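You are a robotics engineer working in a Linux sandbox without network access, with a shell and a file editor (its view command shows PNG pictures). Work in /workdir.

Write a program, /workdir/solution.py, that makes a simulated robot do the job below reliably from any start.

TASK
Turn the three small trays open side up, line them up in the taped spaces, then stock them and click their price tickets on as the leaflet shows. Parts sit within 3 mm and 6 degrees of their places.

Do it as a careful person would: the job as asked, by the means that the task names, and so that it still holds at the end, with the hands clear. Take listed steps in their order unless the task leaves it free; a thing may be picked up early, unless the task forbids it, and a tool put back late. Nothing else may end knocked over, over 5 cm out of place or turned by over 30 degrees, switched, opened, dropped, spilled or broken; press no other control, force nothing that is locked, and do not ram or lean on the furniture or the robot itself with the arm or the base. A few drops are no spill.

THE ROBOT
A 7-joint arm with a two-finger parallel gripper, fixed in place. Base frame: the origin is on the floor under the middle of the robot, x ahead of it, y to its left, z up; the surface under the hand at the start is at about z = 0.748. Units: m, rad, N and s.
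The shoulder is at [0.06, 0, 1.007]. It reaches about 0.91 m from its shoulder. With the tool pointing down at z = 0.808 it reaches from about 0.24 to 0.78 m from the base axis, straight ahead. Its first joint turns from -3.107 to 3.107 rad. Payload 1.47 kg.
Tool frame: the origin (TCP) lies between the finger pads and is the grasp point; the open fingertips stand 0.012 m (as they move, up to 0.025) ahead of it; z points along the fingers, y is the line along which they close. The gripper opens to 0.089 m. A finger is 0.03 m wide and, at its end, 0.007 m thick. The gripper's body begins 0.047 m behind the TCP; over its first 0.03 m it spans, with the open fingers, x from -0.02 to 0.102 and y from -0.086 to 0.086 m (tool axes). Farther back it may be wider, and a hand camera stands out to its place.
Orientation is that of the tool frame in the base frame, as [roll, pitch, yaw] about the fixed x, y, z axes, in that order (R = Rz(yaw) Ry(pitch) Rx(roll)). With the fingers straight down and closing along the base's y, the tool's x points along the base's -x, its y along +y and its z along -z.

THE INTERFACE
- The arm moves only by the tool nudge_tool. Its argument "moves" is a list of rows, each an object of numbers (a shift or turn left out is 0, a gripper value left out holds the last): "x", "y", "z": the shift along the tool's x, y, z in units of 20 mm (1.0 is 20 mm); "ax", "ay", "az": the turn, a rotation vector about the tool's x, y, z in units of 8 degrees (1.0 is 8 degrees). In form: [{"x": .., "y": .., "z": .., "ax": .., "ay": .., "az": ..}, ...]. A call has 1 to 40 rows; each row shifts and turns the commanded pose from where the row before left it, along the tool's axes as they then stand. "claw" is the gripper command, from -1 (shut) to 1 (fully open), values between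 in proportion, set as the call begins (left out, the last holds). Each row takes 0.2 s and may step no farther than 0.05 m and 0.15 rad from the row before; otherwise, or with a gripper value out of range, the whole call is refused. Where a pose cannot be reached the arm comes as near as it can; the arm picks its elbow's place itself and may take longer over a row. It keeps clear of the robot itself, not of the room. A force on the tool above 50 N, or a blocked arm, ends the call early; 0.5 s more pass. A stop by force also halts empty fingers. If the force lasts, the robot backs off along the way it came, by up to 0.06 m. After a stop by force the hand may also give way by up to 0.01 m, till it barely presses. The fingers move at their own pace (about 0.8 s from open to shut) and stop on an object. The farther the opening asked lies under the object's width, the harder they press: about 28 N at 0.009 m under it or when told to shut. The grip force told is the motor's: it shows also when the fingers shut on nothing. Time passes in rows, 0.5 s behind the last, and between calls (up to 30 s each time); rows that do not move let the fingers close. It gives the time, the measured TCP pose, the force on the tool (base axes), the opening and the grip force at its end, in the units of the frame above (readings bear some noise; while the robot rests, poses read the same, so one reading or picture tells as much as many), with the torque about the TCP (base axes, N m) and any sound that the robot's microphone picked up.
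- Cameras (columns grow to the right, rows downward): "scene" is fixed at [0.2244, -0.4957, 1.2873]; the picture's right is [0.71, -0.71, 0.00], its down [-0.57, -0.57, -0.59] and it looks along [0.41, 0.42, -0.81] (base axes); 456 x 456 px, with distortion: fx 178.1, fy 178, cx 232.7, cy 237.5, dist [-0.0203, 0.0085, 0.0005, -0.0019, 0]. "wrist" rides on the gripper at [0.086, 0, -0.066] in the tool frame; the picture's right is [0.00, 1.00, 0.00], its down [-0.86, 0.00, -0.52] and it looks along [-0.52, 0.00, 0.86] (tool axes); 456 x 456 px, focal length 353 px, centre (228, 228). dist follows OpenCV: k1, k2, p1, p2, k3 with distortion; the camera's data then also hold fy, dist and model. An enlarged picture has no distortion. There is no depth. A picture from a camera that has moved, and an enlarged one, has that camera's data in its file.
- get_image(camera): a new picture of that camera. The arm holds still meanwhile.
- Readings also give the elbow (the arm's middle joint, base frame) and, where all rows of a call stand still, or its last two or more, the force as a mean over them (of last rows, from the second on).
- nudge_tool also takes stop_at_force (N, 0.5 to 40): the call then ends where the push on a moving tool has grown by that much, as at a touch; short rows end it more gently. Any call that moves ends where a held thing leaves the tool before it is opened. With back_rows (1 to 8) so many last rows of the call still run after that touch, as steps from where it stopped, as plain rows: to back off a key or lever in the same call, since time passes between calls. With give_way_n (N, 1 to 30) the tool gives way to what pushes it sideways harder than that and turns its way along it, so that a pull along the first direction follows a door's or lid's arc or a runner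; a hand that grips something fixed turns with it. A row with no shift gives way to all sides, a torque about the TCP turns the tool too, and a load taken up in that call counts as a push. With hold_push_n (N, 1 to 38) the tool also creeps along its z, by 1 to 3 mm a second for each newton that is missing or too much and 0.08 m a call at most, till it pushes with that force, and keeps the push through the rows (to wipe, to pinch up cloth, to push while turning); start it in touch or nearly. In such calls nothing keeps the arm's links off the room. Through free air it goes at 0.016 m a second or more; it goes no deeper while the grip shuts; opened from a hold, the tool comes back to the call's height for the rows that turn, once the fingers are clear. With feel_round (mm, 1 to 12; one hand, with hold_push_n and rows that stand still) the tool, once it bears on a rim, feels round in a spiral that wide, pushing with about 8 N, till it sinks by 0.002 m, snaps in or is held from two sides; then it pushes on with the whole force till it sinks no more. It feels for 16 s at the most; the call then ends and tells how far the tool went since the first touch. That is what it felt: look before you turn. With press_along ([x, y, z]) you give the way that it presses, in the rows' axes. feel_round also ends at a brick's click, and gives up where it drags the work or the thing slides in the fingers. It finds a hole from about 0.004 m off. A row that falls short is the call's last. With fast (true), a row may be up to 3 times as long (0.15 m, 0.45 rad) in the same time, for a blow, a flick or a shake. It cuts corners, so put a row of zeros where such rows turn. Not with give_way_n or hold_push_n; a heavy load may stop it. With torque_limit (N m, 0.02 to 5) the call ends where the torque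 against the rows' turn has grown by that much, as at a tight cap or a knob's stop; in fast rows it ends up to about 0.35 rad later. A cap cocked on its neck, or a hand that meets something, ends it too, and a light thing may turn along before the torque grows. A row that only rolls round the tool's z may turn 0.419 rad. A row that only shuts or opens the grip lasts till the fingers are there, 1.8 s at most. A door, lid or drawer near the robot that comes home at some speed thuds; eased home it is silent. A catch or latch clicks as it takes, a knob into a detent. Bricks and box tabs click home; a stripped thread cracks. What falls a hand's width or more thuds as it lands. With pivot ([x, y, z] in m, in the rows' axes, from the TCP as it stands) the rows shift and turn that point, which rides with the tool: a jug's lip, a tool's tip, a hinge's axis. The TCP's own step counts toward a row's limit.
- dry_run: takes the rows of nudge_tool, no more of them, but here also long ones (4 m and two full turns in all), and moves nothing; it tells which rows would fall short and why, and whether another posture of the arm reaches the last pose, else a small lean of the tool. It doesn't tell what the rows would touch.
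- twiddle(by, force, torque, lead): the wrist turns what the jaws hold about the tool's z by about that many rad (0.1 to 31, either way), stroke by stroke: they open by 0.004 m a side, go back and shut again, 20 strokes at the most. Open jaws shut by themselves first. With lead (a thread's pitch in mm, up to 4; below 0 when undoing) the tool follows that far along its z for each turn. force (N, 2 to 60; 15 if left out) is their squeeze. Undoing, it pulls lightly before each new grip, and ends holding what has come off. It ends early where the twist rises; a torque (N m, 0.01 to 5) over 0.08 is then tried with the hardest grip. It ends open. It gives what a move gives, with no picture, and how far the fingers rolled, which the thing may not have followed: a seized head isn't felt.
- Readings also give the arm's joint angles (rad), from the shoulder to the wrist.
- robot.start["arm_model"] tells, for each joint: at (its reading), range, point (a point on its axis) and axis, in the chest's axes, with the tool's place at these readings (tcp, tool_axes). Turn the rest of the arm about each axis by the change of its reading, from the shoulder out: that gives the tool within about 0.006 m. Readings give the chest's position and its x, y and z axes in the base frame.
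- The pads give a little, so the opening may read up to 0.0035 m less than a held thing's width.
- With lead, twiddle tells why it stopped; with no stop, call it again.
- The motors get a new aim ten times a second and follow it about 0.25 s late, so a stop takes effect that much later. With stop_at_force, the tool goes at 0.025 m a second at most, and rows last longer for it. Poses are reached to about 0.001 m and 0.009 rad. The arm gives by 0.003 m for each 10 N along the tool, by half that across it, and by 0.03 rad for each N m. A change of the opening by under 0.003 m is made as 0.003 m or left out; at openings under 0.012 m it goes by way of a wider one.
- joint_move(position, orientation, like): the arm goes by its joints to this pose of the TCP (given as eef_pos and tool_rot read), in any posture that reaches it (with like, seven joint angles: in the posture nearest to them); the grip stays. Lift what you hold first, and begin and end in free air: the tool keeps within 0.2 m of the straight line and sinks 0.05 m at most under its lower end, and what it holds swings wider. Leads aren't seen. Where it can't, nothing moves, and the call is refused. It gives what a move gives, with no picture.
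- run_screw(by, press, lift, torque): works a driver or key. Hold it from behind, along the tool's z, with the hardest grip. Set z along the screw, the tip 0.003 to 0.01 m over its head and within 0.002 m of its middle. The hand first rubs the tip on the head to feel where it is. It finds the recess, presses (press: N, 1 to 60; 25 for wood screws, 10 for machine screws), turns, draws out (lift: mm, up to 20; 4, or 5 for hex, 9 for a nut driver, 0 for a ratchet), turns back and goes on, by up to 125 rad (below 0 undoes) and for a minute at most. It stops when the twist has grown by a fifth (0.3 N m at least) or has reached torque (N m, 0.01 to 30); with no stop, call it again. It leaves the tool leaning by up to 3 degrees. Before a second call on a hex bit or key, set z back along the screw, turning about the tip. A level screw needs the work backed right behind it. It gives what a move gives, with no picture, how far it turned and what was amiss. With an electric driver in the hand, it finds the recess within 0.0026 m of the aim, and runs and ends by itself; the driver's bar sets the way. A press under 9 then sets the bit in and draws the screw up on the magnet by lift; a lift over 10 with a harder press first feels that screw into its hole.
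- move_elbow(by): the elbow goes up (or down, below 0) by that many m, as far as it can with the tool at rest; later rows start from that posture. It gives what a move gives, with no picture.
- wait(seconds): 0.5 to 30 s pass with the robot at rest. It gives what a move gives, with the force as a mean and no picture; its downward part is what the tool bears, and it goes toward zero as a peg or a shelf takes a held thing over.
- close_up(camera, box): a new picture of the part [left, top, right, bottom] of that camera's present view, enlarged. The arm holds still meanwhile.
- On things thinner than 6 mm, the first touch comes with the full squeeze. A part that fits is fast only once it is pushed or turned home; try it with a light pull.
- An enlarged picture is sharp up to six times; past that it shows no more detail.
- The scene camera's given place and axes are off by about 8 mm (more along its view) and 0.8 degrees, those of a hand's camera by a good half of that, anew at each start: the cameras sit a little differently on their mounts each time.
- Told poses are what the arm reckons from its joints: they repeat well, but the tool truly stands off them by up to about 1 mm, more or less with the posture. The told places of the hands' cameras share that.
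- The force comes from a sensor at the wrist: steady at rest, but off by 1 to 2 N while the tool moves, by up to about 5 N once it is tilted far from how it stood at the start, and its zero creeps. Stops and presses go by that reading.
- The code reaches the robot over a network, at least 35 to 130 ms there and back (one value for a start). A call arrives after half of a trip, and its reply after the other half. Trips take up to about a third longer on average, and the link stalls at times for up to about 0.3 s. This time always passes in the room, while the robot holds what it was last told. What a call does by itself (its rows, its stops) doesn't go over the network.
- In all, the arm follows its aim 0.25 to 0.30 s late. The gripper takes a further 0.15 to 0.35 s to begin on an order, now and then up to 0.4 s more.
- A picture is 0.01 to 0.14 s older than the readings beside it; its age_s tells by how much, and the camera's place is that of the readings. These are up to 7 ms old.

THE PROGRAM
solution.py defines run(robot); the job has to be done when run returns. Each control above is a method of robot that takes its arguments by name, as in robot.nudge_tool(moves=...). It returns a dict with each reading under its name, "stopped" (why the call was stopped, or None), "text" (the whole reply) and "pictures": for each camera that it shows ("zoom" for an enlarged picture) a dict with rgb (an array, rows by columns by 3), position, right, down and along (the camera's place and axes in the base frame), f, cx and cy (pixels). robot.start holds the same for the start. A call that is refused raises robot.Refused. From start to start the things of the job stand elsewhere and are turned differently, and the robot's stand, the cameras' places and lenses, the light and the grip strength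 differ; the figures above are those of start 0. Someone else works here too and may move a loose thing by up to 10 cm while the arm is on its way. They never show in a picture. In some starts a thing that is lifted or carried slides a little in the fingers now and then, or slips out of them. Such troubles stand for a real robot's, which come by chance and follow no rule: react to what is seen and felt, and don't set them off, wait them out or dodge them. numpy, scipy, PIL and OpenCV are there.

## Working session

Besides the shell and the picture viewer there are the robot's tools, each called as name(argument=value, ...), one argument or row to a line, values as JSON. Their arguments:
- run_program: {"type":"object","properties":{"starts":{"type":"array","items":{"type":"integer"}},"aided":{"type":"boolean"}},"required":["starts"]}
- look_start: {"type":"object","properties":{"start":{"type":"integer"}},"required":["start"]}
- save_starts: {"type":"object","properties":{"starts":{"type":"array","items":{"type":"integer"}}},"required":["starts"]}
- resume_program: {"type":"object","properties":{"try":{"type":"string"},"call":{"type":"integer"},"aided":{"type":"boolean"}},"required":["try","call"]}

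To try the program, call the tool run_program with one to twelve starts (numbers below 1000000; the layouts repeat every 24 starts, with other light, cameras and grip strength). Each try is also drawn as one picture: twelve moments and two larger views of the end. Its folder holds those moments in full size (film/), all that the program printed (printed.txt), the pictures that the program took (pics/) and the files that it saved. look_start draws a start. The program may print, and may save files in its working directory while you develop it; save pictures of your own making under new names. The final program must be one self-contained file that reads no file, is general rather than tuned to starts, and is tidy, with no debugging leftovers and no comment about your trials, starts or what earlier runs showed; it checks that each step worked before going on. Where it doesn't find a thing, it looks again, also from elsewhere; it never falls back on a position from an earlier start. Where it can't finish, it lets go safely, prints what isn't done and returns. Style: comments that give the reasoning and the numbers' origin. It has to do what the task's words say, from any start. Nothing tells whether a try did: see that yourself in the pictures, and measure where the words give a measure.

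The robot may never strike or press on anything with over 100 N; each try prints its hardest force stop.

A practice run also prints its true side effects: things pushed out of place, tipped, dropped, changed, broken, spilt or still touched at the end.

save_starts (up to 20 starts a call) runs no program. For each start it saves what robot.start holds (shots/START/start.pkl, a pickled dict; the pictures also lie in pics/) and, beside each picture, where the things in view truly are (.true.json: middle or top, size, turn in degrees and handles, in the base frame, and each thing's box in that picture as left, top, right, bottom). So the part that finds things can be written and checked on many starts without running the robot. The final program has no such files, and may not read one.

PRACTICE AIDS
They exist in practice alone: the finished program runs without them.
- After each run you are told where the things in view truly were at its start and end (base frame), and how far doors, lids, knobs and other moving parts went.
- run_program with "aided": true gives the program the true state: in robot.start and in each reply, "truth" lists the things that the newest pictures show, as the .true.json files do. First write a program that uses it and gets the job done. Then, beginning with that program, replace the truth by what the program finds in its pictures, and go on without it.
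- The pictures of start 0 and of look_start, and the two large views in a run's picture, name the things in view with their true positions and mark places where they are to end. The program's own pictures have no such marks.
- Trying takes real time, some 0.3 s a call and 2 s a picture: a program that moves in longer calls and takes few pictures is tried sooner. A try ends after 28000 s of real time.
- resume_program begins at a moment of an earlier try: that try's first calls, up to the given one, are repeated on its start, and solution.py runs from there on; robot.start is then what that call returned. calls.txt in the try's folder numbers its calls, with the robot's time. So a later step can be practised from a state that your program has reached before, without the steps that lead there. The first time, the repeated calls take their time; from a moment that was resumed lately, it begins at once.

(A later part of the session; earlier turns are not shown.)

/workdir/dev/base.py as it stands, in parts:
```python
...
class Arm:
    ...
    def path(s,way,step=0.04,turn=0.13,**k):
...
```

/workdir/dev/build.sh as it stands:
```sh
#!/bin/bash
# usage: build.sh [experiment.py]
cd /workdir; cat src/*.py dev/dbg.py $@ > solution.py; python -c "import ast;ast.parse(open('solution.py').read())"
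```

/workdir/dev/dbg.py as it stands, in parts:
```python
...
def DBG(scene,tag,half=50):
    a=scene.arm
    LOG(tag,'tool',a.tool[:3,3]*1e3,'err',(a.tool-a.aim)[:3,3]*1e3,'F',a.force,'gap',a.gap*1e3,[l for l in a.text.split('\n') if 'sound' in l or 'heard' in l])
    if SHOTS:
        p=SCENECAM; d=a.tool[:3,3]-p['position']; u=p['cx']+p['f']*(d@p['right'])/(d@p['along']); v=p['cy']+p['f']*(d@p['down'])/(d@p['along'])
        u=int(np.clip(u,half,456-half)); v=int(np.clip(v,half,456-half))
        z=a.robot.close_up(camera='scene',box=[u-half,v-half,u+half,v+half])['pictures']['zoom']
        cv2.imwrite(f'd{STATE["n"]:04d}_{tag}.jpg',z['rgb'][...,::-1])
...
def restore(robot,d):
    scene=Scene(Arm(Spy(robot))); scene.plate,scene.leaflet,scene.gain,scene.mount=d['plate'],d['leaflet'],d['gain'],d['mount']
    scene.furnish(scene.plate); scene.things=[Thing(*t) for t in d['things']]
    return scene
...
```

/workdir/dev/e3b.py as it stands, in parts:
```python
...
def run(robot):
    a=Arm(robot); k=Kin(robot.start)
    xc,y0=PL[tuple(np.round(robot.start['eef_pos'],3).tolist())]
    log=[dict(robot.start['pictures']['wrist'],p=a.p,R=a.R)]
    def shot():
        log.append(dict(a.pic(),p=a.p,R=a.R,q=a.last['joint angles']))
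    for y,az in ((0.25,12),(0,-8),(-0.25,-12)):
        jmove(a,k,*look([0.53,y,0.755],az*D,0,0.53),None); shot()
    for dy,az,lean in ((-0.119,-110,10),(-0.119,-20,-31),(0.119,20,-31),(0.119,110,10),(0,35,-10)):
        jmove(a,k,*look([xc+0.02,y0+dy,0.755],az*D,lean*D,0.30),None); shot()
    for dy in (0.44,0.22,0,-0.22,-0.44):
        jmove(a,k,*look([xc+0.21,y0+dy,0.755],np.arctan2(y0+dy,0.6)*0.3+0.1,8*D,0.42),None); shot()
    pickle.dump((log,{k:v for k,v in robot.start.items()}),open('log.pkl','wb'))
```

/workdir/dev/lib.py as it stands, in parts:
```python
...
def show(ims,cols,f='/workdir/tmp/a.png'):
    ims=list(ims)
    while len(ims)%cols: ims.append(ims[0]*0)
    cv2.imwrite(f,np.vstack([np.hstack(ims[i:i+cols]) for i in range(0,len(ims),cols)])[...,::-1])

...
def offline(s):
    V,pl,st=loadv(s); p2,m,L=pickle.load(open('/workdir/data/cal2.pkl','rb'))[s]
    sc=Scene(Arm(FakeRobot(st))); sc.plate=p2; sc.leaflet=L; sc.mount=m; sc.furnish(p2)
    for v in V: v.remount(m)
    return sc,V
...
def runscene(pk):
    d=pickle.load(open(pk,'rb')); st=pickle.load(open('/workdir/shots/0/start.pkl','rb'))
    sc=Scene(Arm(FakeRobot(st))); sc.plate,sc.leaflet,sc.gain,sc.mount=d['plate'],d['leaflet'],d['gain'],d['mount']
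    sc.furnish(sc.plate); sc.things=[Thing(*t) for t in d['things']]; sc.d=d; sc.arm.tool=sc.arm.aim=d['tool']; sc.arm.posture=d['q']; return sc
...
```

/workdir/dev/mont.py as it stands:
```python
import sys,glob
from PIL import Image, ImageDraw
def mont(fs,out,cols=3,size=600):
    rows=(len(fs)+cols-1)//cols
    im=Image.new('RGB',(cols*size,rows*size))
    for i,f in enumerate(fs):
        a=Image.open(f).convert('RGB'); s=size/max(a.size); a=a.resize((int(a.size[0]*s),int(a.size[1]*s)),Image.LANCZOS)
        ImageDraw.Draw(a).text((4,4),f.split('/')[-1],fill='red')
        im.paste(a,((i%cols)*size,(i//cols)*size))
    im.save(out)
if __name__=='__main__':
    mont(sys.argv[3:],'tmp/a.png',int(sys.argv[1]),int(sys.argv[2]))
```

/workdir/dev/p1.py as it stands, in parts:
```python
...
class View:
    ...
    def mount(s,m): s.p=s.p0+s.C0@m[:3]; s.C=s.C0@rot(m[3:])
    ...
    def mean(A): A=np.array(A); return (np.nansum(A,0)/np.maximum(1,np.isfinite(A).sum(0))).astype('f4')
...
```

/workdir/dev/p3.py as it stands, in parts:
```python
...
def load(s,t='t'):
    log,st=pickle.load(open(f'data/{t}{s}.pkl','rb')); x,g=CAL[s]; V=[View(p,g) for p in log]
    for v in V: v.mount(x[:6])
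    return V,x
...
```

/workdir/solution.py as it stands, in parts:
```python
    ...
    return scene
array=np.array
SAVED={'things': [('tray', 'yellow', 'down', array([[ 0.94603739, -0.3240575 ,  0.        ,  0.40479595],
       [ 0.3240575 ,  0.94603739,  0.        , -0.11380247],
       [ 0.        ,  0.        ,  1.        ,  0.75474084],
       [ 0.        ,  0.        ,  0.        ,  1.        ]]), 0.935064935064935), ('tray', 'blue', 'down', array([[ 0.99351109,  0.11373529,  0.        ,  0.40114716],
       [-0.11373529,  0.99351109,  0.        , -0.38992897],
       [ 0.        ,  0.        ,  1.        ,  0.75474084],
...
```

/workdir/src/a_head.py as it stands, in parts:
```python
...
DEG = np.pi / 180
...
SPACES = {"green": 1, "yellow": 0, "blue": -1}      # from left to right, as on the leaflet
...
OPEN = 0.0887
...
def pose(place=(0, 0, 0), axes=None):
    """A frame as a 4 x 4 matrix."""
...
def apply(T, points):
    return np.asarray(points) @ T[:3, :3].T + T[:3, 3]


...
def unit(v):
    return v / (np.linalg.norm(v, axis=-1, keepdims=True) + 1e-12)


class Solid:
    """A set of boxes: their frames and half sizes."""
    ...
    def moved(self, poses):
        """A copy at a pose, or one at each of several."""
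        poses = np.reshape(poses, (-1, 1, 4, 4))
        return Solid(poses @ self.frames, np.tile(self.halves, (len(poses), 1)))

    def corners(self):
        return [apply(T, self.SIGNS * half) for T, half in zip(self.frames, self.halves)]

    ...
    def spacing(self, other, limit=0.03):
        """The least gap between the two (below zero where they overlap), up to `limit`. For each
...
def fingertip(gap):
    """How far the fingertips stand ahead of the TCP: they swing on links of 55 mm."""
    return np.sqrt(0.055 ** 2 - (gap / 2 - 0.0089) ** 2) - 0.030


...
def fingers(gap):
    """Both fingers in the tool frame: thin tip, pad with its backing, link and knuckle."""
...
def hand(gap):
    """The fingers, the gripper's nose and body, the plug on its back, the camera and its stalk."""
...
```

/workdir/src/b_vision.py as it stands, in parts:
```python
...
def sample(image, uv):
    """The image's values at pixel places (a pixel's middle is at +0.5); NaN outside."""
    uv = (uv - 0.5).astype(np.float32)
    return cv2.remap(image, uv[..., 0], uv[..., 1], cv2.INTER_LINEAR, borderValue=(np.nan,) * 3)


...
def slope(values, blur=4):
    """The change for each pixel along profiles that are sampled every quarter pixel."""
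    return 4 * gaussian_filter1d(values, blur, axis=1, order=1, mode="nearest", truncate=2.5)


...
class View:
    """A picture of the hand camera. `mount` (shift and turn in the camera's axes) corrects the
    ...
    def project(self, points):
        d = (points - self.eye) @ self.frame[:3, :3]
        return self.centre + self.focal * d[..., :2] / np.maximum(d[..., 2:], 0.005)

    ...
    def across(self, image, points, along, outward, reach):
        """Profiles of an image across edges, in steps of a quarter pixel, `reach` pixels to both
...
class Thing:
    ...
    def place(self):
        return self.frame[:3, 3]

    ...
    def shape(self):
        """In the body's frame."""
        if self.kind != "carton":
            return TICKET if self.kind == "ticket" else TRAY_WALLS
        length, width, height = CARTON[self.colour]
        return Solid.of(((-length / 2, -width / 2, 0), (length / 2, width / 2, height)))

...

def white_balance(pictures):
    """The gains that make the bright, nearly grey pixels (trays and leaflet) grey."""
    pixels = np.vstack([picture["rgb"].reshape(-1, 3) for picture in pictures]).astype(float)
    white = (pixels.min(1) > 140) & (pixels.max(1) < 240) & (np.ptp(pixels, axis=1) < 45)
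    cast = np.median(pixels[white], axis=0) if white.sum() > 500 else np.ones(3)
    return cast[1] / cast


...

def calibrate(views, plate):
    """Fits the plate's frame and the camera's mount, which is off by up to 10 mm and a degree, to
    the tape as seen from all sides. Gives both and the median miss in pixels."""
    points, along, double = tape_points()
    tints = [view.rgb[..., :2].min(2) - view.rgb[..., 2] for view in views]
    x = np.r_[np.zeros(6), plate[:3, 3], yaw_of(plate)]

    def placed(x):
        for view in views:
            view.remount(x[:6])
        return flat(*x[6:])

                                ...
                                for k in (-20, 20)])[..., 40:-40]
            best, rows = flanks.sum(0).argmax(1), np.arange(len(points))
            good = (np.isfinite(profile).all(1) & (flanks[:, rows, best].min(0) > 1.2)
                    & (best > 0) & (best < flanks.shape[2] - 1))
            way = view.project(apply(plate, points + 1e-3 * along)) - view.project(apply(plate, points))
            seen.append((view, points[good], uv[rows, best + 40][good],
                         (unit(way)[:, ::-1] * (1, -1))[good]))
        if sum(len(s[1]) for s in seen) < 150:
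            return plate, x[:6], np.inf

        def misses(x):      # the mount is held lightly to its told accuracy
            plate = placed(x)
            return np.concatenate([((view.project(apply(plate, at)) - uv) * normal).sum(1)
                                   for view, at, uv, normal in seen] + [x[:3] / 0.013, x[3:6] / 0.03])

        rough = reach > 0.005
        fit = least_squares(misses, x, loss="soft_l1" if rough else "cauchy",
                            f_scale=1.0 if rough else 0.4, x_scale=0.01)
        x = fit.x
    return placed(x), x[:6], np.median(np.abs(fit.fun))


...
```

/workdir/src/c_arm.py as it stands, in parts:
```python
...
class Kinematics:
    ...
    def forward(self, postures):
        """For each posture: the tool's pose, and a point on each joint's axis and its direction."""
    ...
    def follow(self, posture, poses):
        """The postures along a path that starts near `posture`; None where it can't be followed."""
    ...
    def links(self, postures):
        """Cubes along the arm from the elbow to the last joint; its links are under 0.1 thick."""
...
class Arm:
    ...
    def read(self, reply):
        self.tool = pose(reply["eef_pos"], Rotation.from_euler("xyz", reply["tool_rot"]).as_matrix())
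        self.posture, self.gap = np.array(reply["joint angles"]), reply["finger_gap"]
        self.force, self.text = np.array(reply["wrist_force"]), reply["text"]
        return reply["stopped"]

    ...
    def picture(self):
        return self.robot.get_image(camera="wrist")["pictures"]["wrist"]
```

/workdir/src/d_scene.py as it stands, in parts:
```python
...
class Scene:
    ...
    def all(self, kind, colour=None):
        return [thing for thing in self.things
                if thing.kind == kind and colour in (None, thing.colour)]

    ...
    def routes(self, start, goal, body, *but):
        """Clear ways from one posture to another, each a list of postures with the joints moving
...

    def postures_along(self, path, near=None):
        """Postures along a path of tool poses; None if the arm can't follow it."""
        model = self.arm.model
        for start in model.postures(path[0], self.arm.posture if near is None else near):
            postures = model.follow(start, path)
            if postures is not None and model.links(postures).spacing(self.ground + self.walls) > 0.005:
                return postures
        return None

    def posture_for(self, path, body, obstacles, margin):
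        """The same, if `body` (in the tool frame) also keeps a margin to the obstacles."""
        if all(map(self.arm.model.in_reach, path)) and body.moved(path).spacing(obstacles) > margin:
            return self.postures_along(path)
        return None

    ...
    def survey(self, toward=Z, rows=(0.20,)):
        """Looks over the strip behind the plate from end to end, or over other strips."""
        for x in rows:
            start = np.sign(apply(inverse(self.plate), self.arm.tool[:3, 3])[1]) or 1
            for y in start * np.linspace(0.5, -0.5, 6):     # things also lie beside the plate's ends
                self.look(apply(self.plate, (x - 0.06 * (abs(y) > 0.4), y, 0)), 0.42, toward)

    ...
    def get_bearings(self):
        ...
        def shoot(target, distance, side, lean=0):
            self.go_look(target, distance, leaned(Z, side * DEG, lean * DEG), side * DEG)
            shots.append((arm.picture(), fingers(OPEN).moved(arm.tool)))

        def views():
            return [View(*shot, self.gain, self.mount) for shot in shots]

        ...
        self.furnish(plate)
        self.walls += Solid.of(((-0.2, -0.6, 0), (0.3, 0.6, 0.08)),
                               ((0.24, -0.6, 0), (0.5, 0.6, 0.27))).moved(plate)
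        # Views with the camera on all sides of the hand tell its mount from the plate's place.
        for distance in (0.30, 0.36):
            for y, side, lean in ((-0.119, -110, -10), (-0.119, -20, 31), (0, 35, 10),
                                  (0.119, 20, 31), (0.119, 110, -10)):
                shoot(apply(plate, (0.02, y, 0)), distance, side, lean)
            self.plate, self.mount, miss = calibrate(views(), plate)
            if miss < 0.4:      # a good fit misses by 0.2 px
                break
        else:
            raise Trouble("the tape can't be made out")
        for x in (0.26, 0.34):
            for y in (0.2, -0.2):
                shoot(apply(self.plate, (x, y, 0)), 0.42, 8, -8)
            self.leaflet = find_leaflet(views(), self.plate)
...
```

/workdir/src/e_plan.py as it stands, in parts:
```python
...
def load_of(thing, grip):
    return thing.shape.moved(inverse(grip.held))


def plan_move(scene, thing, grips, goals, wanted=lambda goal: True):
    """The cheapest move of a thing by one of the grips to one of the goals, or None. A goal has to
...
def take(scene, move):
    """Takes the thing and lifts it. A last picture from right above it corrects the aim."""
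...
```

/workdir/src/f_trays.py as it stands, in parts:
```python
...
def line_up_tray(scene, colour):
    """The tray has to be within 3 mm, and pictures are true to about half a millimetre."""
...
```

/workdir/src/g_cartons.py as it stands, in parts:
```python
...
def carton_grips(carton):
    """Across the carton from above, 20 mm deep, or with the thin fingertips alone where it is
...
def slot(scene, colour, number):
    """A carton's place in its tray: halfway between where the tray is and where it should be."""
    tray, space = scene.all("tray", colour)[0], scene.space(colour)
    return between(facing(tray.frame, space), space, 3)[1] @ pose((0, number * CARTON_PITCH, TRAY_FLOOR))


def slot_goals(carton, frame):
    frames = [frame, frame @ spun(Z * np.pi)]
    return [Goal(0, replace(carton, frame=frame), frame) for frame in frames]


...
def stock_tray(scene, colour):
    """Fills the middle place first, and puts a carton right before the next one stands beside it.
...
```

```bash
cd /workdir && python - <<'E'
s=open('src/d_scene.py').read()
old=s[s.index('    def postures_along('):s.index('    def posture_for(')]
s=s.replace(old,'''    def postures_along(self, path, near=None):
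        """Postures along a path of tool poses; None if the arm can't follow it. They are sought
        from either end: close to the robot, the path's end may need the elbow swung aside."""
        model = self.arm.model
        for way in (1, -1):
            for start in model.postures(path[::way][0], self.arm.posture if near is None else near):
                postures = model.follow(start, path[::way])
                if postures is not None and model.links(postures).spacing(self.ground + self.walls) > 0.005:
                    return postures[::way]
        return None

''')
open('src/d_scene.py','w').write(s)
E
timeout 550 python dev/q9.py "[1,2]"; ls runs/027_start0/*.pkl | head -20; sed -n 150,170p runs/027_start0/calls.txt | cut -c1-100
```

```text
1 g:raise 1.4/0.5/0.0/g1.0 w70 t28>73 click 2.0 | y:move 1.0/0.0/0.0/g0.7 w70 t30>30 raise 1.4/0.5/0.0/g1.4 w70 t28>73 click 2.0 | b:raise 0.1/0.0/0.0/g0.7 w70 t52>49 click 2.0 0.7
2 g:move 0.0/0.0/0.0/g0.6 w70 t0>0 raise 0.9/0.0/0.0/g0.3 w70 t36>65 click 2.0 | b:raise 0.9/0.0/0.0/g0.7 w70 t36>65 click 2.0 | y:move 0.0/0.0/0.0/g0.6 w70 t0>0 raise 0.1/0.0/0.0/g0.1 w70 t52>49 click 2.0 1.1
runs/027_start0/n0002.pkl
runs/027_start0/n0005.pkl
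runs/027_start0/n0014.pkl
runs/027_start0/n0016.pkl
runs/027_start0/n0024.pkl
runs/027_start0/n0026.pkl
runs/027_start0/n0048.pkl
runs/027_start0/n0050.pkl
runs/027_start0/n0075.pkl
runs/027_start0/n0077.pkl
runs/027_start0/n0099.pkl
runs/027_start0/n0101.pkl
runs/027_start0/n0103.pkl
runs/027_start0/n0111.pkl
runs/027_start0/n0119.pkl
runs/027_start0/n0127.pkl
runs/027_start0/n0135.pkl
150 222.2 s nudge_tool
151 223.5 s nudge_tool
152 224.9 s nudge_tool
153 227.4 s nudge_tool
154 227.5 s close_up
155 230.7 s nudge_tool
156 230.8 s close_up
157 232.7 s nudge_tool
158 234.5 s nudge_tool
159 234.6 s close_up
160 235.8 s nudge_tool
161 237.5 s nudge_tool
162 239.2 s nudge_tool
163 241.5 s joint_move
164 241.6 s get_image
165 244.5 s joint_move
166 244.6 s get_image
167 247.9 s joint_move
168 248.0 s get_image
169 251.2 s joint_move
170 252.3 s nudge_tool
```

```bash
cd /workdir && cat > dev/saved.py <<'E'
import sys,pickle,numpy as np,json,glob,os
d=pickle.load(open(sys.argv[1],'rb')); d.pop('before',None)
np.set_printoptions(precision=8,threshold=10**6)
n=int(sys.argv[2]) if len(sys.argv)>2 else int(sys.argv[1][-8:-4])-1
run=os.path.dirname(sys.argv[1]); start=run.split('_start')[1]
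j=json.load(open([f for f in sorted(glob.glob(f'/workdir/runs/*_start{start}/pics/000_scene.json'))][0]))
open('/workdir/tmp/saved.py','w').write('array=np.array\nSAVED='+repr(d)+f'\nSTATE["n"]={n}\nSCENECAM.update({{k:np.array(v) for k,v in '+repr({k:j[k] for k in ('position','right','down','along','f','cx','cy')})+'.items()})\n')
print('resume',os.path.basename(run),n)
E
python dev/saved.py runs/027_start0/n0103.pkl 167
cat > dev/x3.py <<'E'
SHOTS=False
def run(robot):
    scene=restore(robot,SAVED)
    for c in ('yellow','green','blue'): line_up_tray(scene,c)
    for c in SPACES: stock_tray(scene,c)
    scene.survey()
E
dev/build.sh tmp/saved.py dev/x3.py
```

```text
resume 027_start0 167
```

resume_program(
  try="027_start0",
  call=167,
)

```text
start 0: the program crashed; ended at 488 s after 157 calls; force stops 0; side effects: none; picture: runs/028_start0/film.png
truly, at the start (base frame, m): 
truly, at the end (base frame, m): small basket tray middle [0.401, 0.132, 0.786], turned -90.0 degrees; small basket tray middle [0.399, -0.106, 0.786], turned -90.0 degrees; small basket tray middle [0.401, -0.344, 0.786], turned -90.0 degrees; dish bar pack middle [0.4, 0.133, 0.779], turned 0.0 degrees; dish bar pack middle [0.614, -0.008, 0.76], turned 1.0 degrees; dish bar pack middle [0.616, -0.072, 0.76], turned -5.0 degrees; scrub pad pack middle [0.605, -0.15, 0.767], turned 4.0 degrees; scrub pad pack middle [0.6, -0.224, 0.767], turned 5.0 degrees; scrub pad pack middle [0.699, -0.475, 0.767], turned -5.0 degrees; laundry bar pack middle [0.65, 0.4, 0.763], turned 10.0 degrees; laundry bar pack middle [0.498, 0.409, 0.763], turned -82.0 degrees; laundry bar pack middle [0.681, 0.233, 0.763], turned 21.0 degrees; price ticket middle [0.587, -0.591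, 0.747], turned 171.0 degrees; price ticket middle [0.544, -0.409, 0.747], turned 94.0 degrees; price ticket middle [0.668, -0.372, 0.747], turned 29.0 degrees; leaflet middle [0.779, -0.1, 0.873], turned -88.0 degrees
33.4 804.9] err [0.6 0.8 0.9] F [-0.2  0.   3.1] gap 5.3 []
[292 t439 cpu4] shifted tool [323.8 132.9 805.2] err [0.8 0.2 1.2] F [ 2.1 -0.4  3. ] gap 4.7 []
[298 t447 cpu4] seen green up [ 0.4 -0.6] -0.1 0.95
[298 t447 cpu4] stock green [(array([-0.7,  0.4]), 0.3, 1.0)]
[301 t452 cpu6] MOVE carton green up -> up cost 4.27 grip 0.0 tilt 0.0 0.0 open 50.0 46.0 rooms 1.81 2.46 to [  0.3 295.7   3. ]
[306 t460 cpu6] hover 0.86 (np.float64(1.0), np.float32(0.9537787)) [-0.1  1.5] -0.04
[309 t467 cpu6] shut tool [615.3 -71.1 782.9] err [ 0.  -0.  -0.5] F [ 0.  -0.2  0.3] gap 42.0 []
[311 t470 cpu6] lifted tool [615.7 -71.3 867.7] err [ 0.4 -0.2 -0.7] F [ 0.3 -0.3 -1.9] gap 42.0 []
[318 t478 cpu6] in hand [0.6923076923076923, 0.6390532544378699] [ 0.8 -0.  -3.9] [-0.   0.5 -0. ]
[321 t484 cpu6] put tool [615.4 -72.4 784.6] err [0.2 0.2 0.7] F [ 0.3 -0.2 -1.8] gap 42.0 []
Traceback (most recent call last):
  File "solution.py", line 1844, in run
    for c in SPACES: stock_tray(scene,c)
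                     ~~~~~~~~~~^^^^^^^^^
  File "solution.py", line 1657, in stock_tray
    fetch_carton(scene, colour, frame)
    ~~~~~~~~~~~~^^^^^^^^^^^^^^^^^^^^^^
  File "solution.py", line 1628, in fetch_carton
    carry(scene, move)
    ~~~~~^^^^^^^^^^^^^
  File "solution.py", line 1366, in carry
    finish(scene, move)
    ~~~~~~^^^^^^^^^^^^^
  File "solution.py", line 1348, in put
    path = bring(scene, move, shifted(move.goal.body, 0.0005 * Z), move.put)
  File "solution.py", line 1338, in bring
    scene.travel(reach.path[0], reach.postures[0], load_of(move.thing, grip))
    ~~~~~~~~~~~~^^^^^^^^^^^^^^^^^^^^^^^^^^^^^^^^^^^^^^^^^^^^^^^^^^^^^^^^^^^^^
  File "solution.py", line 959, in travel
    arm.swing(T if np.allclose(q, posture) else arm.model.forward(q)[0][0], q)
    ~~~~~~~~~^^^^^^^^^^^^^^^^^^^^^^^^^^^^^^^^^^^^^^^^^^^^^^^^^^^^^^^^^^^^^^^^^
  File "solution.py", line 838, in swing
    stopped = self.call(self.robot.joint_move, position=T[:3, 3].tolist(), like=posture.tolist(),
  File "solution.py", line 806, in call
    raise Trouble(f"the robot refused a move: {refusal}") from None
<run_path>.Trouble: the robot refused a move: it found no way there; nothing moved
```

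```bash
cd /workdir && cat runs/028_start0/printed.txt | cut -c1-220; sed -n 305,325p runs/028_start0/calls.txt; ls runs/028_start0; python dev/mont.py 4 456 runs/028_start0/s0*.jpg
```

```text
[170 t252 cpu0] seen yellow up [-0.8 -0.8] 0.18 0.93
[172 t254 cpu0] seen green up [-1.5 -0.2] -0.07 0.94
[174 t257 cpu1] seen blue up [-1.3 -2.1] -0.22 0.99
[179 t265 cpu1] pinched tool [ 321.3 -345.8  806.1] err [ 1.  -0.7  2.1] F [-0.1  0.1  3.4] gap 4.7 []
[180 t266 cpu1] shifted tool [ 321.9 -344.6  807. ] err [ 0.3 -1.3  3. ] F [-1.1 -0.8  4. ] gap 4.7 []
[185 t273 cpu1] seen blue up [ 1.9 -1.4] -0.44 1.0
[190 t282 cpu1] pinched tool [ 323.7 -345.1  806. ] err [ 0.2 -1.   2. ] F [-0.3  0.3  3.4] gap 4.7 []
[191 t283 cpu1] shifted tool [ 322.3 -345.1  807. ] err [ 0.7 -1.8  3. ] F [ 0.8 -0.2  4.1] gap 4.7 []
[196 t289 cpu1] seen blue up [ 0.8 -1.9] -0.36 1.0
[201 t299 cpu1] pinched tool [ 324.  -345.2  806.6] err [ 1.6 -0.4  2.6] F [ 0.5 -0.2  3.2] gap 4.7 []
[202 t299 cpu1] shifted tool [ 323.4 -344.2  807.4] err [ 1.8 -0.9  3.4] F [ 1.5 -0.4  3.1] gap 4.7 []
[207 t307 cpu2] seen blue up [ 2.1 -1.6] -0.36 1.0
[212 t315 cpu2] pinched tool [ 324.1 -345.8  805.7] err [ 0.4 -1.4  1.7] F [0.4 0.4 3.4] gap 4.7 []
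[213 t316 cpu2] shifted tool [ 323.6 -345.1  806.4] err [ 2.  -1.8  2.4] F [ 1.3 -0.4  3.5] gap 4.7 []
[218 t322 cpu2] seen blue up [ 1.6 -1. ] -0.43 1.0
[221 t326 cpu2] seen green up [-1.7 -0.1] -0.07 0.95
[227 t337 cpu2] pinched tool [322.1 133.1 805.5] err [0.9 0.4 1.5] F [-0.5 -0.6  3.6] gap 5.3 []
[228 t338 cpu2] shifted tool [323.7 132.8 805.5] err [0.7 0.1 1.5] F [-1.2 -0.3  4.1] gap 5.3 []
[234 t346 cpu2] seen green up [2.2 0.2] -0.16 0.96
[240 t357 cpu2] pinched tool [325.7 134.1 805.9] err [0.5 1.  1.9] F [-0.5 -0.3  3.5] gap 4.7 []
[241 t358 cpu2] shifted tool [324.6 132.8 806.3] err [1.6 0.1 2.3] F [ 1.4 -1.   4.2] gap 4.7 []
[247 t366 cpu3] seen green up [ 1.9 -0.1] -0.07 0.96
[247 t366 cpu3] stock green []
[249 t369 cpu3] MOVE carton green up -> up cost 0.0 grip 0.0 tilt 0.0 0.0 open 66.0 66.0 rooms 0.0 0.0 to [  1.  237.9   3. ]
[254 t376 cpu3] hover 0.8 (np.float64(1.0), np.float32(0.95263594)) [0.9 0.7] -0.01
[257 t383 cpu3] shut tool [615.4  91.4 783.9] err [-0.5 -0.2  0.5] F [0.1 0.  0.2] gap 42.0 []
[259 t386 cpu3] lifted tool [615.4  92.  868.1] err [-0.5  0.4 -0.3] F [ 0.1 -0.2 -2. ] gap 42.0 []
[261 t389 cpu3] in hand [0.7321428571428571, 0.727810650887574] [ 1.6 -0.  -3.3] [-0.  -2.2 -0. ]
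[264 t396 cpu3] put tool [402.7 132.6 805.4] err [1.2 0.2 0.2] F [ 0.4 -0.2 -1.7] gap 42.0 []
[271 t405 cpu3] seen green up [ 2.1 -0.5] -0.14 0.95
[278 t417 cpu3] pinched tool [325.6 132.6 805.4] err [0.5 0.3 1.4] F [0.2 0.1 2.7] gap 5.3 []
[279 t418 cpu3] shifted tool [323.8 132.6 805.1] err [ 0.8 -0.1  1.1] F [ 1.4 -0.1  2.8] gap 5.3 []
[285 t427 cpu4] seen green up [ 1.9 -0.3] -0.15 0.96
[291 t438 cpu4] pinched tool [325.5 133.4 804.9] err [0.6 0.8 0.9] F [-0.2  0.   3.1] gap 5.3 []
[292 t439 cpu4] shifted tool [323.8 132.9 805.2] err [0.8 0.2 1.2] F [ 2.1 -0.4  3. ] gap 4.7 []
[298 t447 cpu4] seen green up [ 0.4 -0.6] -0.1 0.95
[298 t447 cpu4] stock green [(array([-0.7,  0.4]), 0.3, 1.0)]
[301 t452 cpu6] MOVE carton green up -> up cost 4.27 grip 0.0 tilt 0.0 0.0 open 50.0 46.0 rooms 1.81 2.46 to [  0.3 295.7   3. ]
[306 t460 cpu6] hover 0.86 (np.float64(1.0), np.float32(0.9537787)) [-0.1  1.5] -0.04
[309 t467 cpu6] shut tool [615.3 -71.1 782.9] err [ 0.  -0.  -0.5] F [ 0.  -0.2  0.3] gap 42.0 []
[311 t470 cpu6] lifted tool [615.7 -71.3 867.7] err [ 0.4 -0.2 -0.7] F [ 0.3 -0.3 -1.9] gap 42.0 []
[318 t478 cpu6] in hand [0.6923076923076923, 0.6390532544378699] [ 0.8 -0.  -3.9] [-0.   0.5 -0. ]
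[321 t484 cpu6] put tool [615.4 -72.4 784.6] err [0.2 0.2 0.7] F [ 0.3 -0.2 -1.8] gap 42.0 []
Traceback (most recent call last):
  File "solution.py", line 1844, in run
    for c in SPACES: stock_tray(scene,c)
                     ~~~~~~~~~~^^^^^^^^^
  File "solution.py", line 1657, in stock_tray
    fetch_carton(scene, colour, frame)
    ~~~~~~~~~~~~^^^^^^^^^^^^^^^^^^^^^^
  File "solution.py", line 1628, in fetch_carton
    carry(scene, move)
    ~~~~~^^^^^^^^^^^^^
  File "solution.py", line 1366, in carry
    finish(scene, move)
    ~~~~~~^^^^^^^^^^^^^
  File "solution.py", line 1348, in put
    path = bring(scene, move, shifted(move.goal.body, 0.0005 * Z), move.put)
  File "solution.py", line 1338, in bring
    scene.travel(reach.path[0], reach.postures[0], load_of(move.thing, grip))
    ~~~~~~~~~~~~^^^^^^^^^^^^^^^^^^^^^^^^^^^^^^^^^^^^^^^^^^^^^^^^^^^^^^^^^^^^^
  File "solution.py", line 959, in travel
    arm.swing(T if np.allclose(q, posture) else arm.model.forward(q)[0][0], q)
    ~~~~~~~~~^^^^^^^^^^^^^^^^^^^^^^^^^^^^^^^^^^^^^^^^^^^^^^^^^^^^^^^^^^^^^^^^^
  File "solution.py", line 838, in swing
    stopped = self.call(self.robot.joint_move, position=T[:3, 3].tolist(), like=posture.tolist(),
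  File "solution.py", line 806, in call
    raise Trouble(f"the robot refused a move: {refusal}") from None
<run_path>.Trouble: the robot refused a move: it found no way there; nothing moved
305 460.4 s nudge_tool
306 460.5 s get_image
307 461.4 s nudge_tool
308 465.4 s nudge_tool
309 467.2 s nudge_tool
310 468.7 s nudge_tool
311 470.3 s nudge_tool
312 471.4 s joint_move
313 473.2 s joint_move
314 475.0 s nudge_tool
315 476.9 s joint_move
316 477.9 s joint_move
317 478.0 s get_image
318 479.2 s nudge_tool
319 482.0 s nudge_tool
320 484.5 s nudge_tool
321 485.7 s nudge_tool
322 487.0 s nudge_tool
323 488.4 s nudge_tool
calls.txt
film
film.png
n0170.jpg
n0170.pkl
n0172.jpg
n0172.pkl
n0174.jpg
n0174.pkl
n0185.jpg
n0185.pkl
n0196.jpg
n0196.pkl
n0207.jpg
n0207.pkl
n0218.jpg
n0218.pkl
n0221.jpg
n0221.pkl
n0234.jpg
n0234.pkl
n0247.jpg
n0247.pkl
n0249.jpg
n0249.pkl
n0271.jpg
n0271.pkl
n0285.jpg
n0285.pkl
n0298.jpg
n0298.pkl
n0301.jpg
n0301.pkl
pics
printed.txt
s0254_hover.jpg
s0261_hand.jpg
s0306_hover.jpg
s0318_hand.jpg
solution.py
```

View /workdir/tmp/a.png

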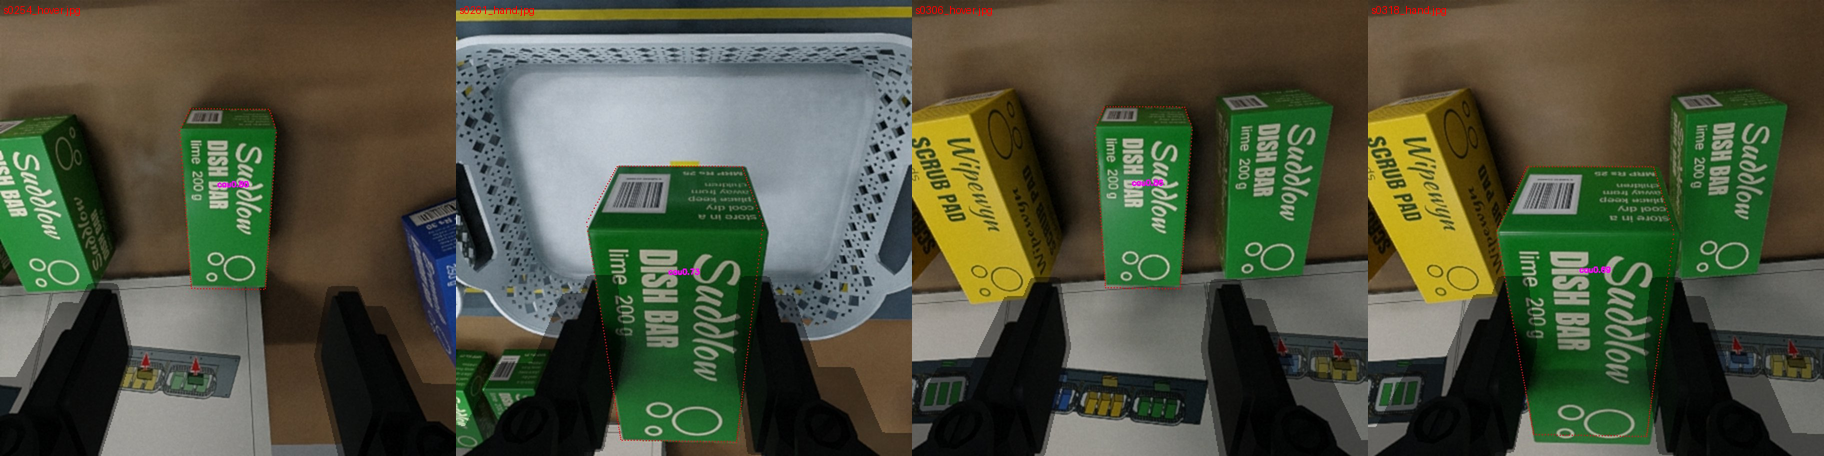

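```bash
cd /workdir && cat > dev/q11.py <<'E'
exec(open('dev/lib.py').read())
ims=[]
for s in (0,3,8,18):
    sc,V=offline(s)
    m=np.mean([v.rgb for v in V[1:9]],0); v=V[1]
    log,st=pickle.load(open(f'/workdir/data/t{s}.pkl','rb')); T=pose(log[1]['p'],log[1]['R'])
    for x0 in (0,326):
        k=6; im=cv2.resize(np.clip(m[280:400,x0:x0+130]*1.6,0,255).astype('u1'),None,fx=k,fy=k,interpolation=cv2.INTER_CUBIC)
        for c in fingers(OPEN).moved(T).corners():
            uv=(v.project(c)-(x0,280))*k
            for i in range(8):
                for j in range(i):
                    if bin(i^j).count('1')==1: cv2.line(im,tuple(map(int,uv[i])),tuple(map(int,uv[j])),(255,0,0),1)
        ims.append(cv2.resize(im,None,fx=.6,fy=.6,interpolation=cv2.INTER_AREA))
    print(s,sc.mount[:3]*1e3,sc.mount[3:]/DEG,log[1].keys(),log[1]['f'])
show(ims,4)
E
python dev/q11.py; python - <<'E'
exec(open('dev/lib.py').read())
sc=runscene('runs/028_start0/n0301.pkl')
t=min(sc.all('carton','green'),key=lambda t:abs(t.place[1]+0.071))
m=plan_move(sc,t,carton_grips(t),slot_goals(t,slot(sc,'green',1)))
print(m.take.postures[0],m.put.postures[0])
st=next(sc.routes(m.take.postures[0],m.put.postures[0],hand(0.042)+load_of(t,m.grip),t)); print(st)
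q0=m.take.postures[0]
for stop in st:
    for q in np.linspace(q0,stop,2+int(np.abs(stop-q0).max()/1.2))[1:]: print(q,sc.arm.model.forward(q)[0][0][:3,3],sc.arm.model.forward(q)[0][0][:3,2])
    q0=stop
print(sc.mount)
E
```

```text
0 [ 3.11 -1.6   1.14] [-0.29 -0.92 -0.41] dict_keys(['position', 'right', 'down', 'along', 'f', 'cx', 'cy', 'age_s', 'rgb', 'p', 'R', 'q']) 352.8
3 [4.27 7.82 4.68] [ 0.16 -0.27  0.15] dict_keys(['position', 'right', 'down', 'along', 'f', 'cx', 'cy', 'age_s', 'rgb', 'p', 'R', 'q']) 352.8
8 [-0.72 -2.78 -1.1 ] [ 0.06 -0.3  -0.22] dict_keys(['position', 'right', 'down', 'along', 'f', 'cx', 'cy', 'age_s', 'rgb', 'p', 'R', 'q']) 352.8
18 [-0.78 -1.06  0.43] [ 0.19  0.12 -0.09] dict_keys(['position', 'right', 'down', 'along', 'f', 'cx', 'cy', 'age_s', 'rgb', 'p', 'R', 'q']) 352.8
[ 0.01  1.13 -0.55  0.64 -2.64 -1.45 -0.23] [ 0.63 -0.15 -0.12  2.46 -0.02  0.84 -2.61]
[array([ 0.01,  0.93, -0.48,  0.79, -2.64, -1.45, -0.23]), array([ 0.63, -0.15, -0.12,  2.46, -0.02,  0.84, -2.61])]
[ 0.01  0.93 -0.48  0.79 -2.64 -1.45 -0.23] [ 0.61 -0.06  0.94] [ 0.07  0.09 -0.99]
[ 0.22  0.57 -0.36  1.35 -1.77 -0.68 -1.02] [0.75 0.16 1.07] [ 0.74  0.47 -0.47]
[ 0.42  0.21 -0.24  1.9  -0.9   0.08 -1.82] [0.72 0.17 1.08] [ 0.84  0.07 -0.54]
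[ 0.63 -0.15 -0.12  2.46 -0.02  0.84 -2.61] [0.4  0.19 0.89] [-0. -0. -1.]
[ 0.   -0.    0.   -0.01 -0.02 -0.01]
```

View /workdir/tmp/a.png

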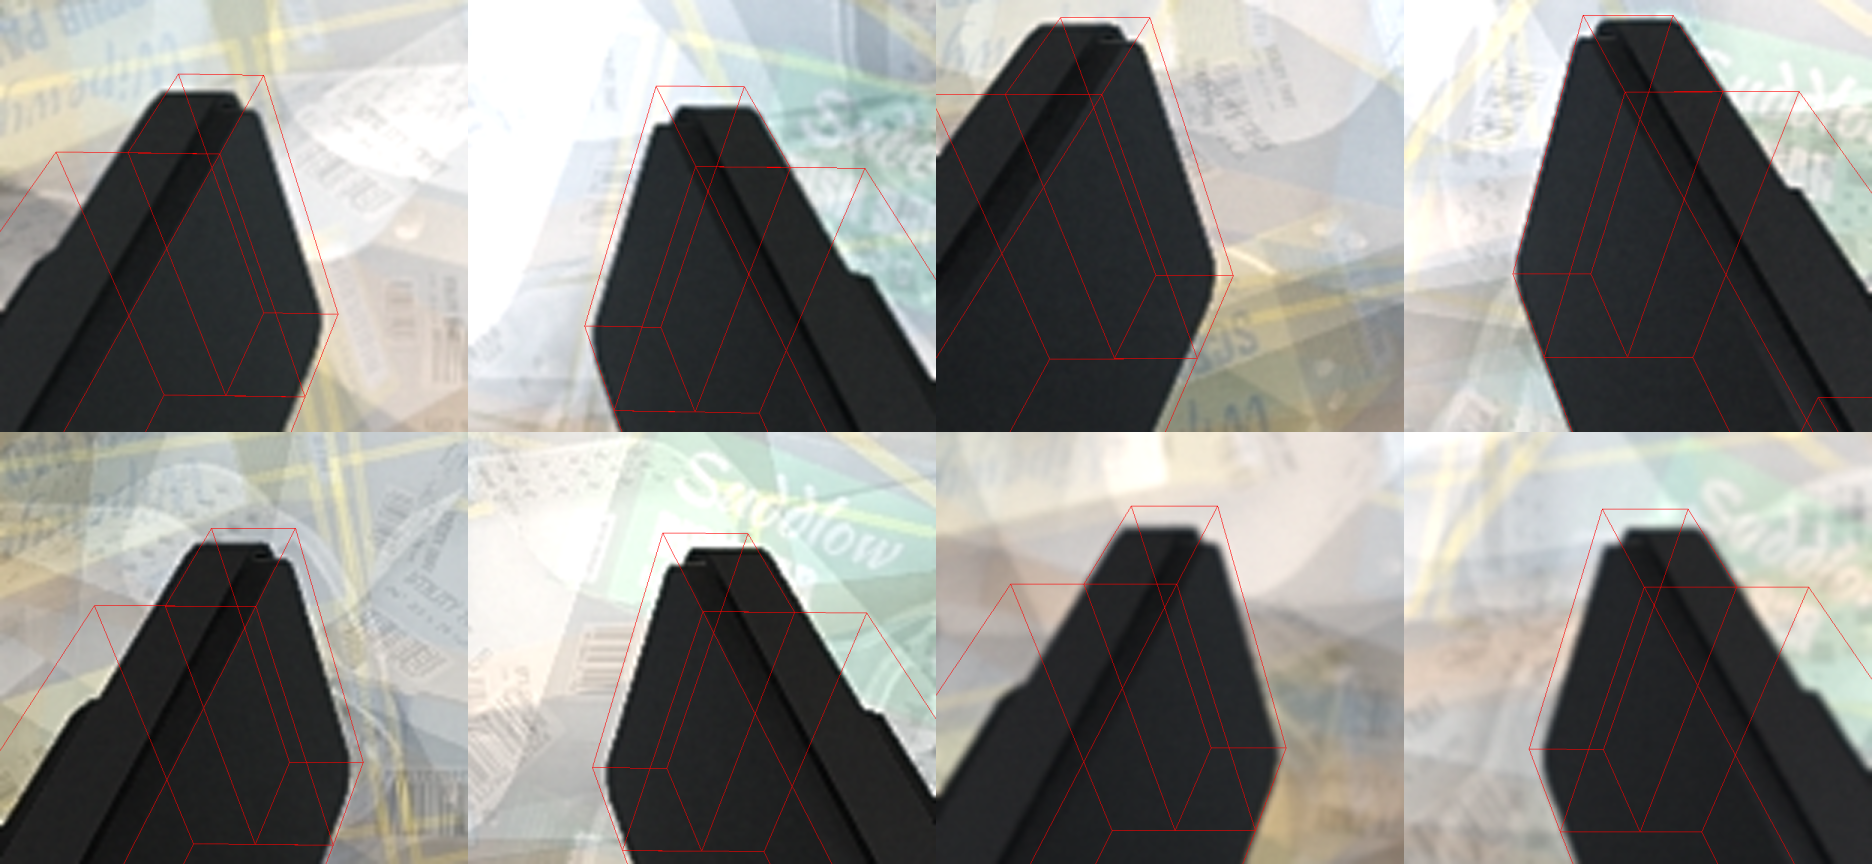

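```bash
cd /workdir && ls shots shots/0 shots/0/pics; cat shots/0/pics/000_wrist.true.json | head -c 1500; echo; cat dev/q2.py; cat > dev/q12.py <<'E'
exec(open('dev/lib.py').read())
# edges: (point a, point b, outward) for the +y finger, in the tool frame
g=OPEN/2; z=fingertip(OPEN)
LINES=[((0.011,g,z),(-0.011,g,z),(0,-1,0)),            # pad's tip edge
       ((0.015,g+0.003,z),(0.015,g+0.0065,z),(0,0,1)),  # finger's end
       ((0.015,g+0.007,z-0.003),(0.015,g+0.007,z-0.010),(0,1,0)),
       ((-0.015,g,z-0.003),(-0.015,g,z-0.016),(0,-1,0))]
R=[]
for s in range(20):
    sc,V=offline(s); v=V[1]
    log,st=pickle.load(open(f'/workdir/data/t{s}.pkl','rb')); T=pose(log[1]['p'],log[1]['R'])
    m=np.mean([w.rgb for w in V[1:9]],0).mean(2); v.screen=Solid()
    row=[]
    for a,b,o in LINES:
        for side in (1,-1):
            k=np.array([1,side,1]); P=apply(T,np.linspace(a,b,8)*k); al=np.tile(unit(P[-1]-P[0]),(8,1)); ou=np.tile(T[:3,:3]@(np.array(o)*k),(8,1))
            val,pl,n=v.across(m,P,al,ou,12)
            sl=slope(val)[:,12:-12]; i=np.nanargmax(sl,1); off=(i-(sl.shape[1]-1)/2)/4
            row.append(np.median(off))
    R.append(row); print(s,np.array(row))
R=np.array(R); print(R.mean(0),R.std(0))
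E
python dev/q12.py
```

```text
shots:
0
1
10
11
12
13
14
15
16
17
18
19
2
3
4
5
6
7
8
9

shots/0:
pics
start.pkl

shots/0/pics:
000_scene.json
000_scene.png
000_wrist.json
000_wrist.png

exec(open('dev/lib.py').read())
V,pl,st=loadv(3); K=Kinematics(st)
log,_=pickle.load(open('data/t3.pkl','rb'))
for p in log[1:]:
    T=pose(p['p'],p['R']); F=K.forward(np.array(p['q']))[0][0]; t0=time.time(); Q=K.postures(T,np.zeros(7))
    print((F-T)[:3,3]*1e3,np.array(p['q']),len(Q),Q[0] if Q else None,round(time.time()-t0,3))
0 [-2.5  -4.25 -5.5  -4.75 -0.25  2.5   0.5  -1.75]
1 [-3.5  -1.   -2.5  -2.25  3.75  1.5  -2.5   0.12]
2 [ 3.   -4.5  -2.5  -1.5  -3.5   4.75  3.62 -4.75]
3 [ 0.12 -3.88 -1.25 -1.75  0.5   4.75  0.5  -3.25]
4 [-1.    1.5   1.25  0.75  3.88  1.25 -2.75  0.  ]
5 [-4.75 -7.25 -8.75 -9.   -0.75  1.75  0.38 -1.75]
6 [-2.5  -2.   -1.   -0.75  3.5   3.25 -2.5  -2.  ]
7 [-2.   -2.5  -3.12 -3.25  1.5   2.   -0.62 -0.88]
8 [-3.75 -3.5  -4.   -4.    2.5   2.5  -1.38 -1.25]
9 [-1.   -4.25 -3.   -3.5   0.75  4.25  0.75 -2.75]
10 [-1.   -4.12 -4.   -3.5  -0.5   3.25  1.   -2.75]
11 [-3.5   0.5   0.25  0.5   5.25  1.75 -4.12 -0.25]
12 [-2.38 -4.88 -3.75 -4.38  1.    3.5  -0.25 -2.5 ]
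13 [-4.    0.5  -2.25 -2.25  3.75 -0.5  -3.25  1.  ]
14 [-2.12 -2.5  -1.75 -1.75  3.    3.75 -1.25 -1.75]
15 [-3.38 -0.5  -2.75 -2.25  3.    0.5  -2.    0.25]
16 [-0.25 -2.5  -2.12 -2.    0.5   2.75  0.25 -1.75]
17 [-1.25  0.75  1.25  0.25  4.12  1.75 -2.75  0.25]
18 [-3.5  -2.12 -5.25 -5.75  0.75 -0.5  -1.25  0.25]
19 [-2.75 -1.25 -3.75 -4.    1.25 -0.25 -1.    0.5 ]
[-2.1  -2.39 -2.73 -2.76  1.7   2.23 -0.93 -1.25] [1.74 2.2  2.27 2.23 2.07 1.57 1.79 1.47]cat: shots/0/pics/000_wrist.true.json: No such file or directory
```

```bash
cd /workdir && python - <<'E'
s=open('src/b_vision.py').read()
s=s.replace('''def calibrate(views, plate):
    """Fits the plate's frame and the camera's mount, which is off by up to 10 mm and a degree, to
    the tape as seen from all sides. Gives both and the median miss in pixels."""
''','''def finger_edges(views, tool):
    """The open fingertips' edges in the first view, taken at that tool pose: points, their pixel
    places and normals. In the mean of all views the fingers are sharp and all else is grey."""
    mean, found = np.mean([view.rgb for view in views], axis=(0, 3)), []
    for (start, end, outward), side in product(FINGER_EDGES, ((1, 1, 1), (1, -1, 1))):
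        at = apply(tool, np.linspace(start, end, 5) * side)
        uv = views[0].project(at)
        normal = unit(uv[-1] - uv[0])[::-1] * (1, -1)
        normal *= np.sign((views[0].project(at[0] + 1e-3 * tool[:3, :3] @ (outward * np.array(side))) - uv[0]) @ normal)
        places = uv[:, None] + np.arange(-60, 61)[:, None] / 4 * normal
        best = np.nan_to_num(slope(sample(mean, places)))[:, 12:-12].argmax(1) + 12
        found.append((at, places[np.arange(5), best], np.tile(normal, (5, 1))))
    return [np.vstack(column) for column in zip(*found)]


def calibrate(views, plate, tool):
    """Fits the plate's frame and the camera's mount, which is off by up to 10 mm and a degree, to
    the tape as seen from all sides and, once that is close, to the fingertips as well (`tool` is
    the first view's). Gives both and the median miss in pixels."""
''')
s=s.replace('''            return plate, x[:6], np.inf

''','''            return plate, x[:6], np.inf
        rough = reach > 0.005
        if not rough:       # thirty points against thousands: they count twenty times
            at, uv, normal = (np.tile(column, (20, 1)) for column in finger_edges(views, tool))

''')
s=s.replace('''            return np.concatenate([((view.project(apply(plate, at)) - uv) * normal).sum(1)
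                                   for view, at, uv, normal in seen] + [x[:3] / 0.013, x[3:6] / 0.03])

        rough = reach > 0.005
''','''            tape = [((view.project(apply(plate, at)) - uv) * normal).sum(1) for view, at, uv, normal in seen]
            tips = [] if rough else ((views[0].project(at) - uv) * normal).sum(1)
            return np.concatenate([*tape, tips, x[:3] / 0.013, x[3:6] / 0.03])

''')
s=s.replace('''def white_balance(''','''# Edges of an open finger that the hand camera sees, in the tool frame, as measured with it:
# the pad's end, the finger's end and its back. Each has a start, an end and an outward direction.
FINGER_EDGES = (((0.011, 0.0450, 0.0113), (-0.011, 0.0450, 0.0113), -Y),
                ((0.0142, 0.0475, 0.0117), (0.0142, 0.0510, 0.0117), Z),
                ((0.0142, 0.0524, 0.009), (0.0142, 0.0524, 0.002), Y))


def white_balance(''')
open('src/b_vision.py','w').write(s)
s=open('src/d_scene.py').read()
s=s.replace('''            shots.append((arm.picture(), fingers(OPEN).moved(arm.tool)))

        def views():
            return [View(*shot, self.gain, self.mount) for shot in shots]''','''            shots.append((arm.picture(), arm.tool))

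        def views():
            return [View(picture, fingers(OPEN).moved(tool), self.gain, self.mount) for picture, tool in shots]''')
s=s.replace('calibrate(views(), plate)','calibrate(views(), plate, shots[0][1])')
open('src/d_scene.py','w').write(s)
E
cat > dev/q13.py <<'E'
exec(open('dev/lib.py').read())
R=[]
for s in range(20):
    sc,V=offline(s); v=V[1]
    log,st=pickle.load(open(f'/workdir/data/t{s}.pkl','rb')); T=pose(log[1]['p'],log[1]['R'])
    at,uv,n=finger_edges(V[1:9],T)
    R.append(np.median(((uv-v.project(at))*n).sum(1).reshape(6,5),1))
R=np.array(R); print(R.mean(0),R.std(0), fingertip(OPEN))
E
python dev/q13.py
```

```text
[1.21 0.96 0.11 0.07 0.27 0.81] [1.79 2.18 2.26 2.33 2.05 1.56] 0.012051129592437822
```

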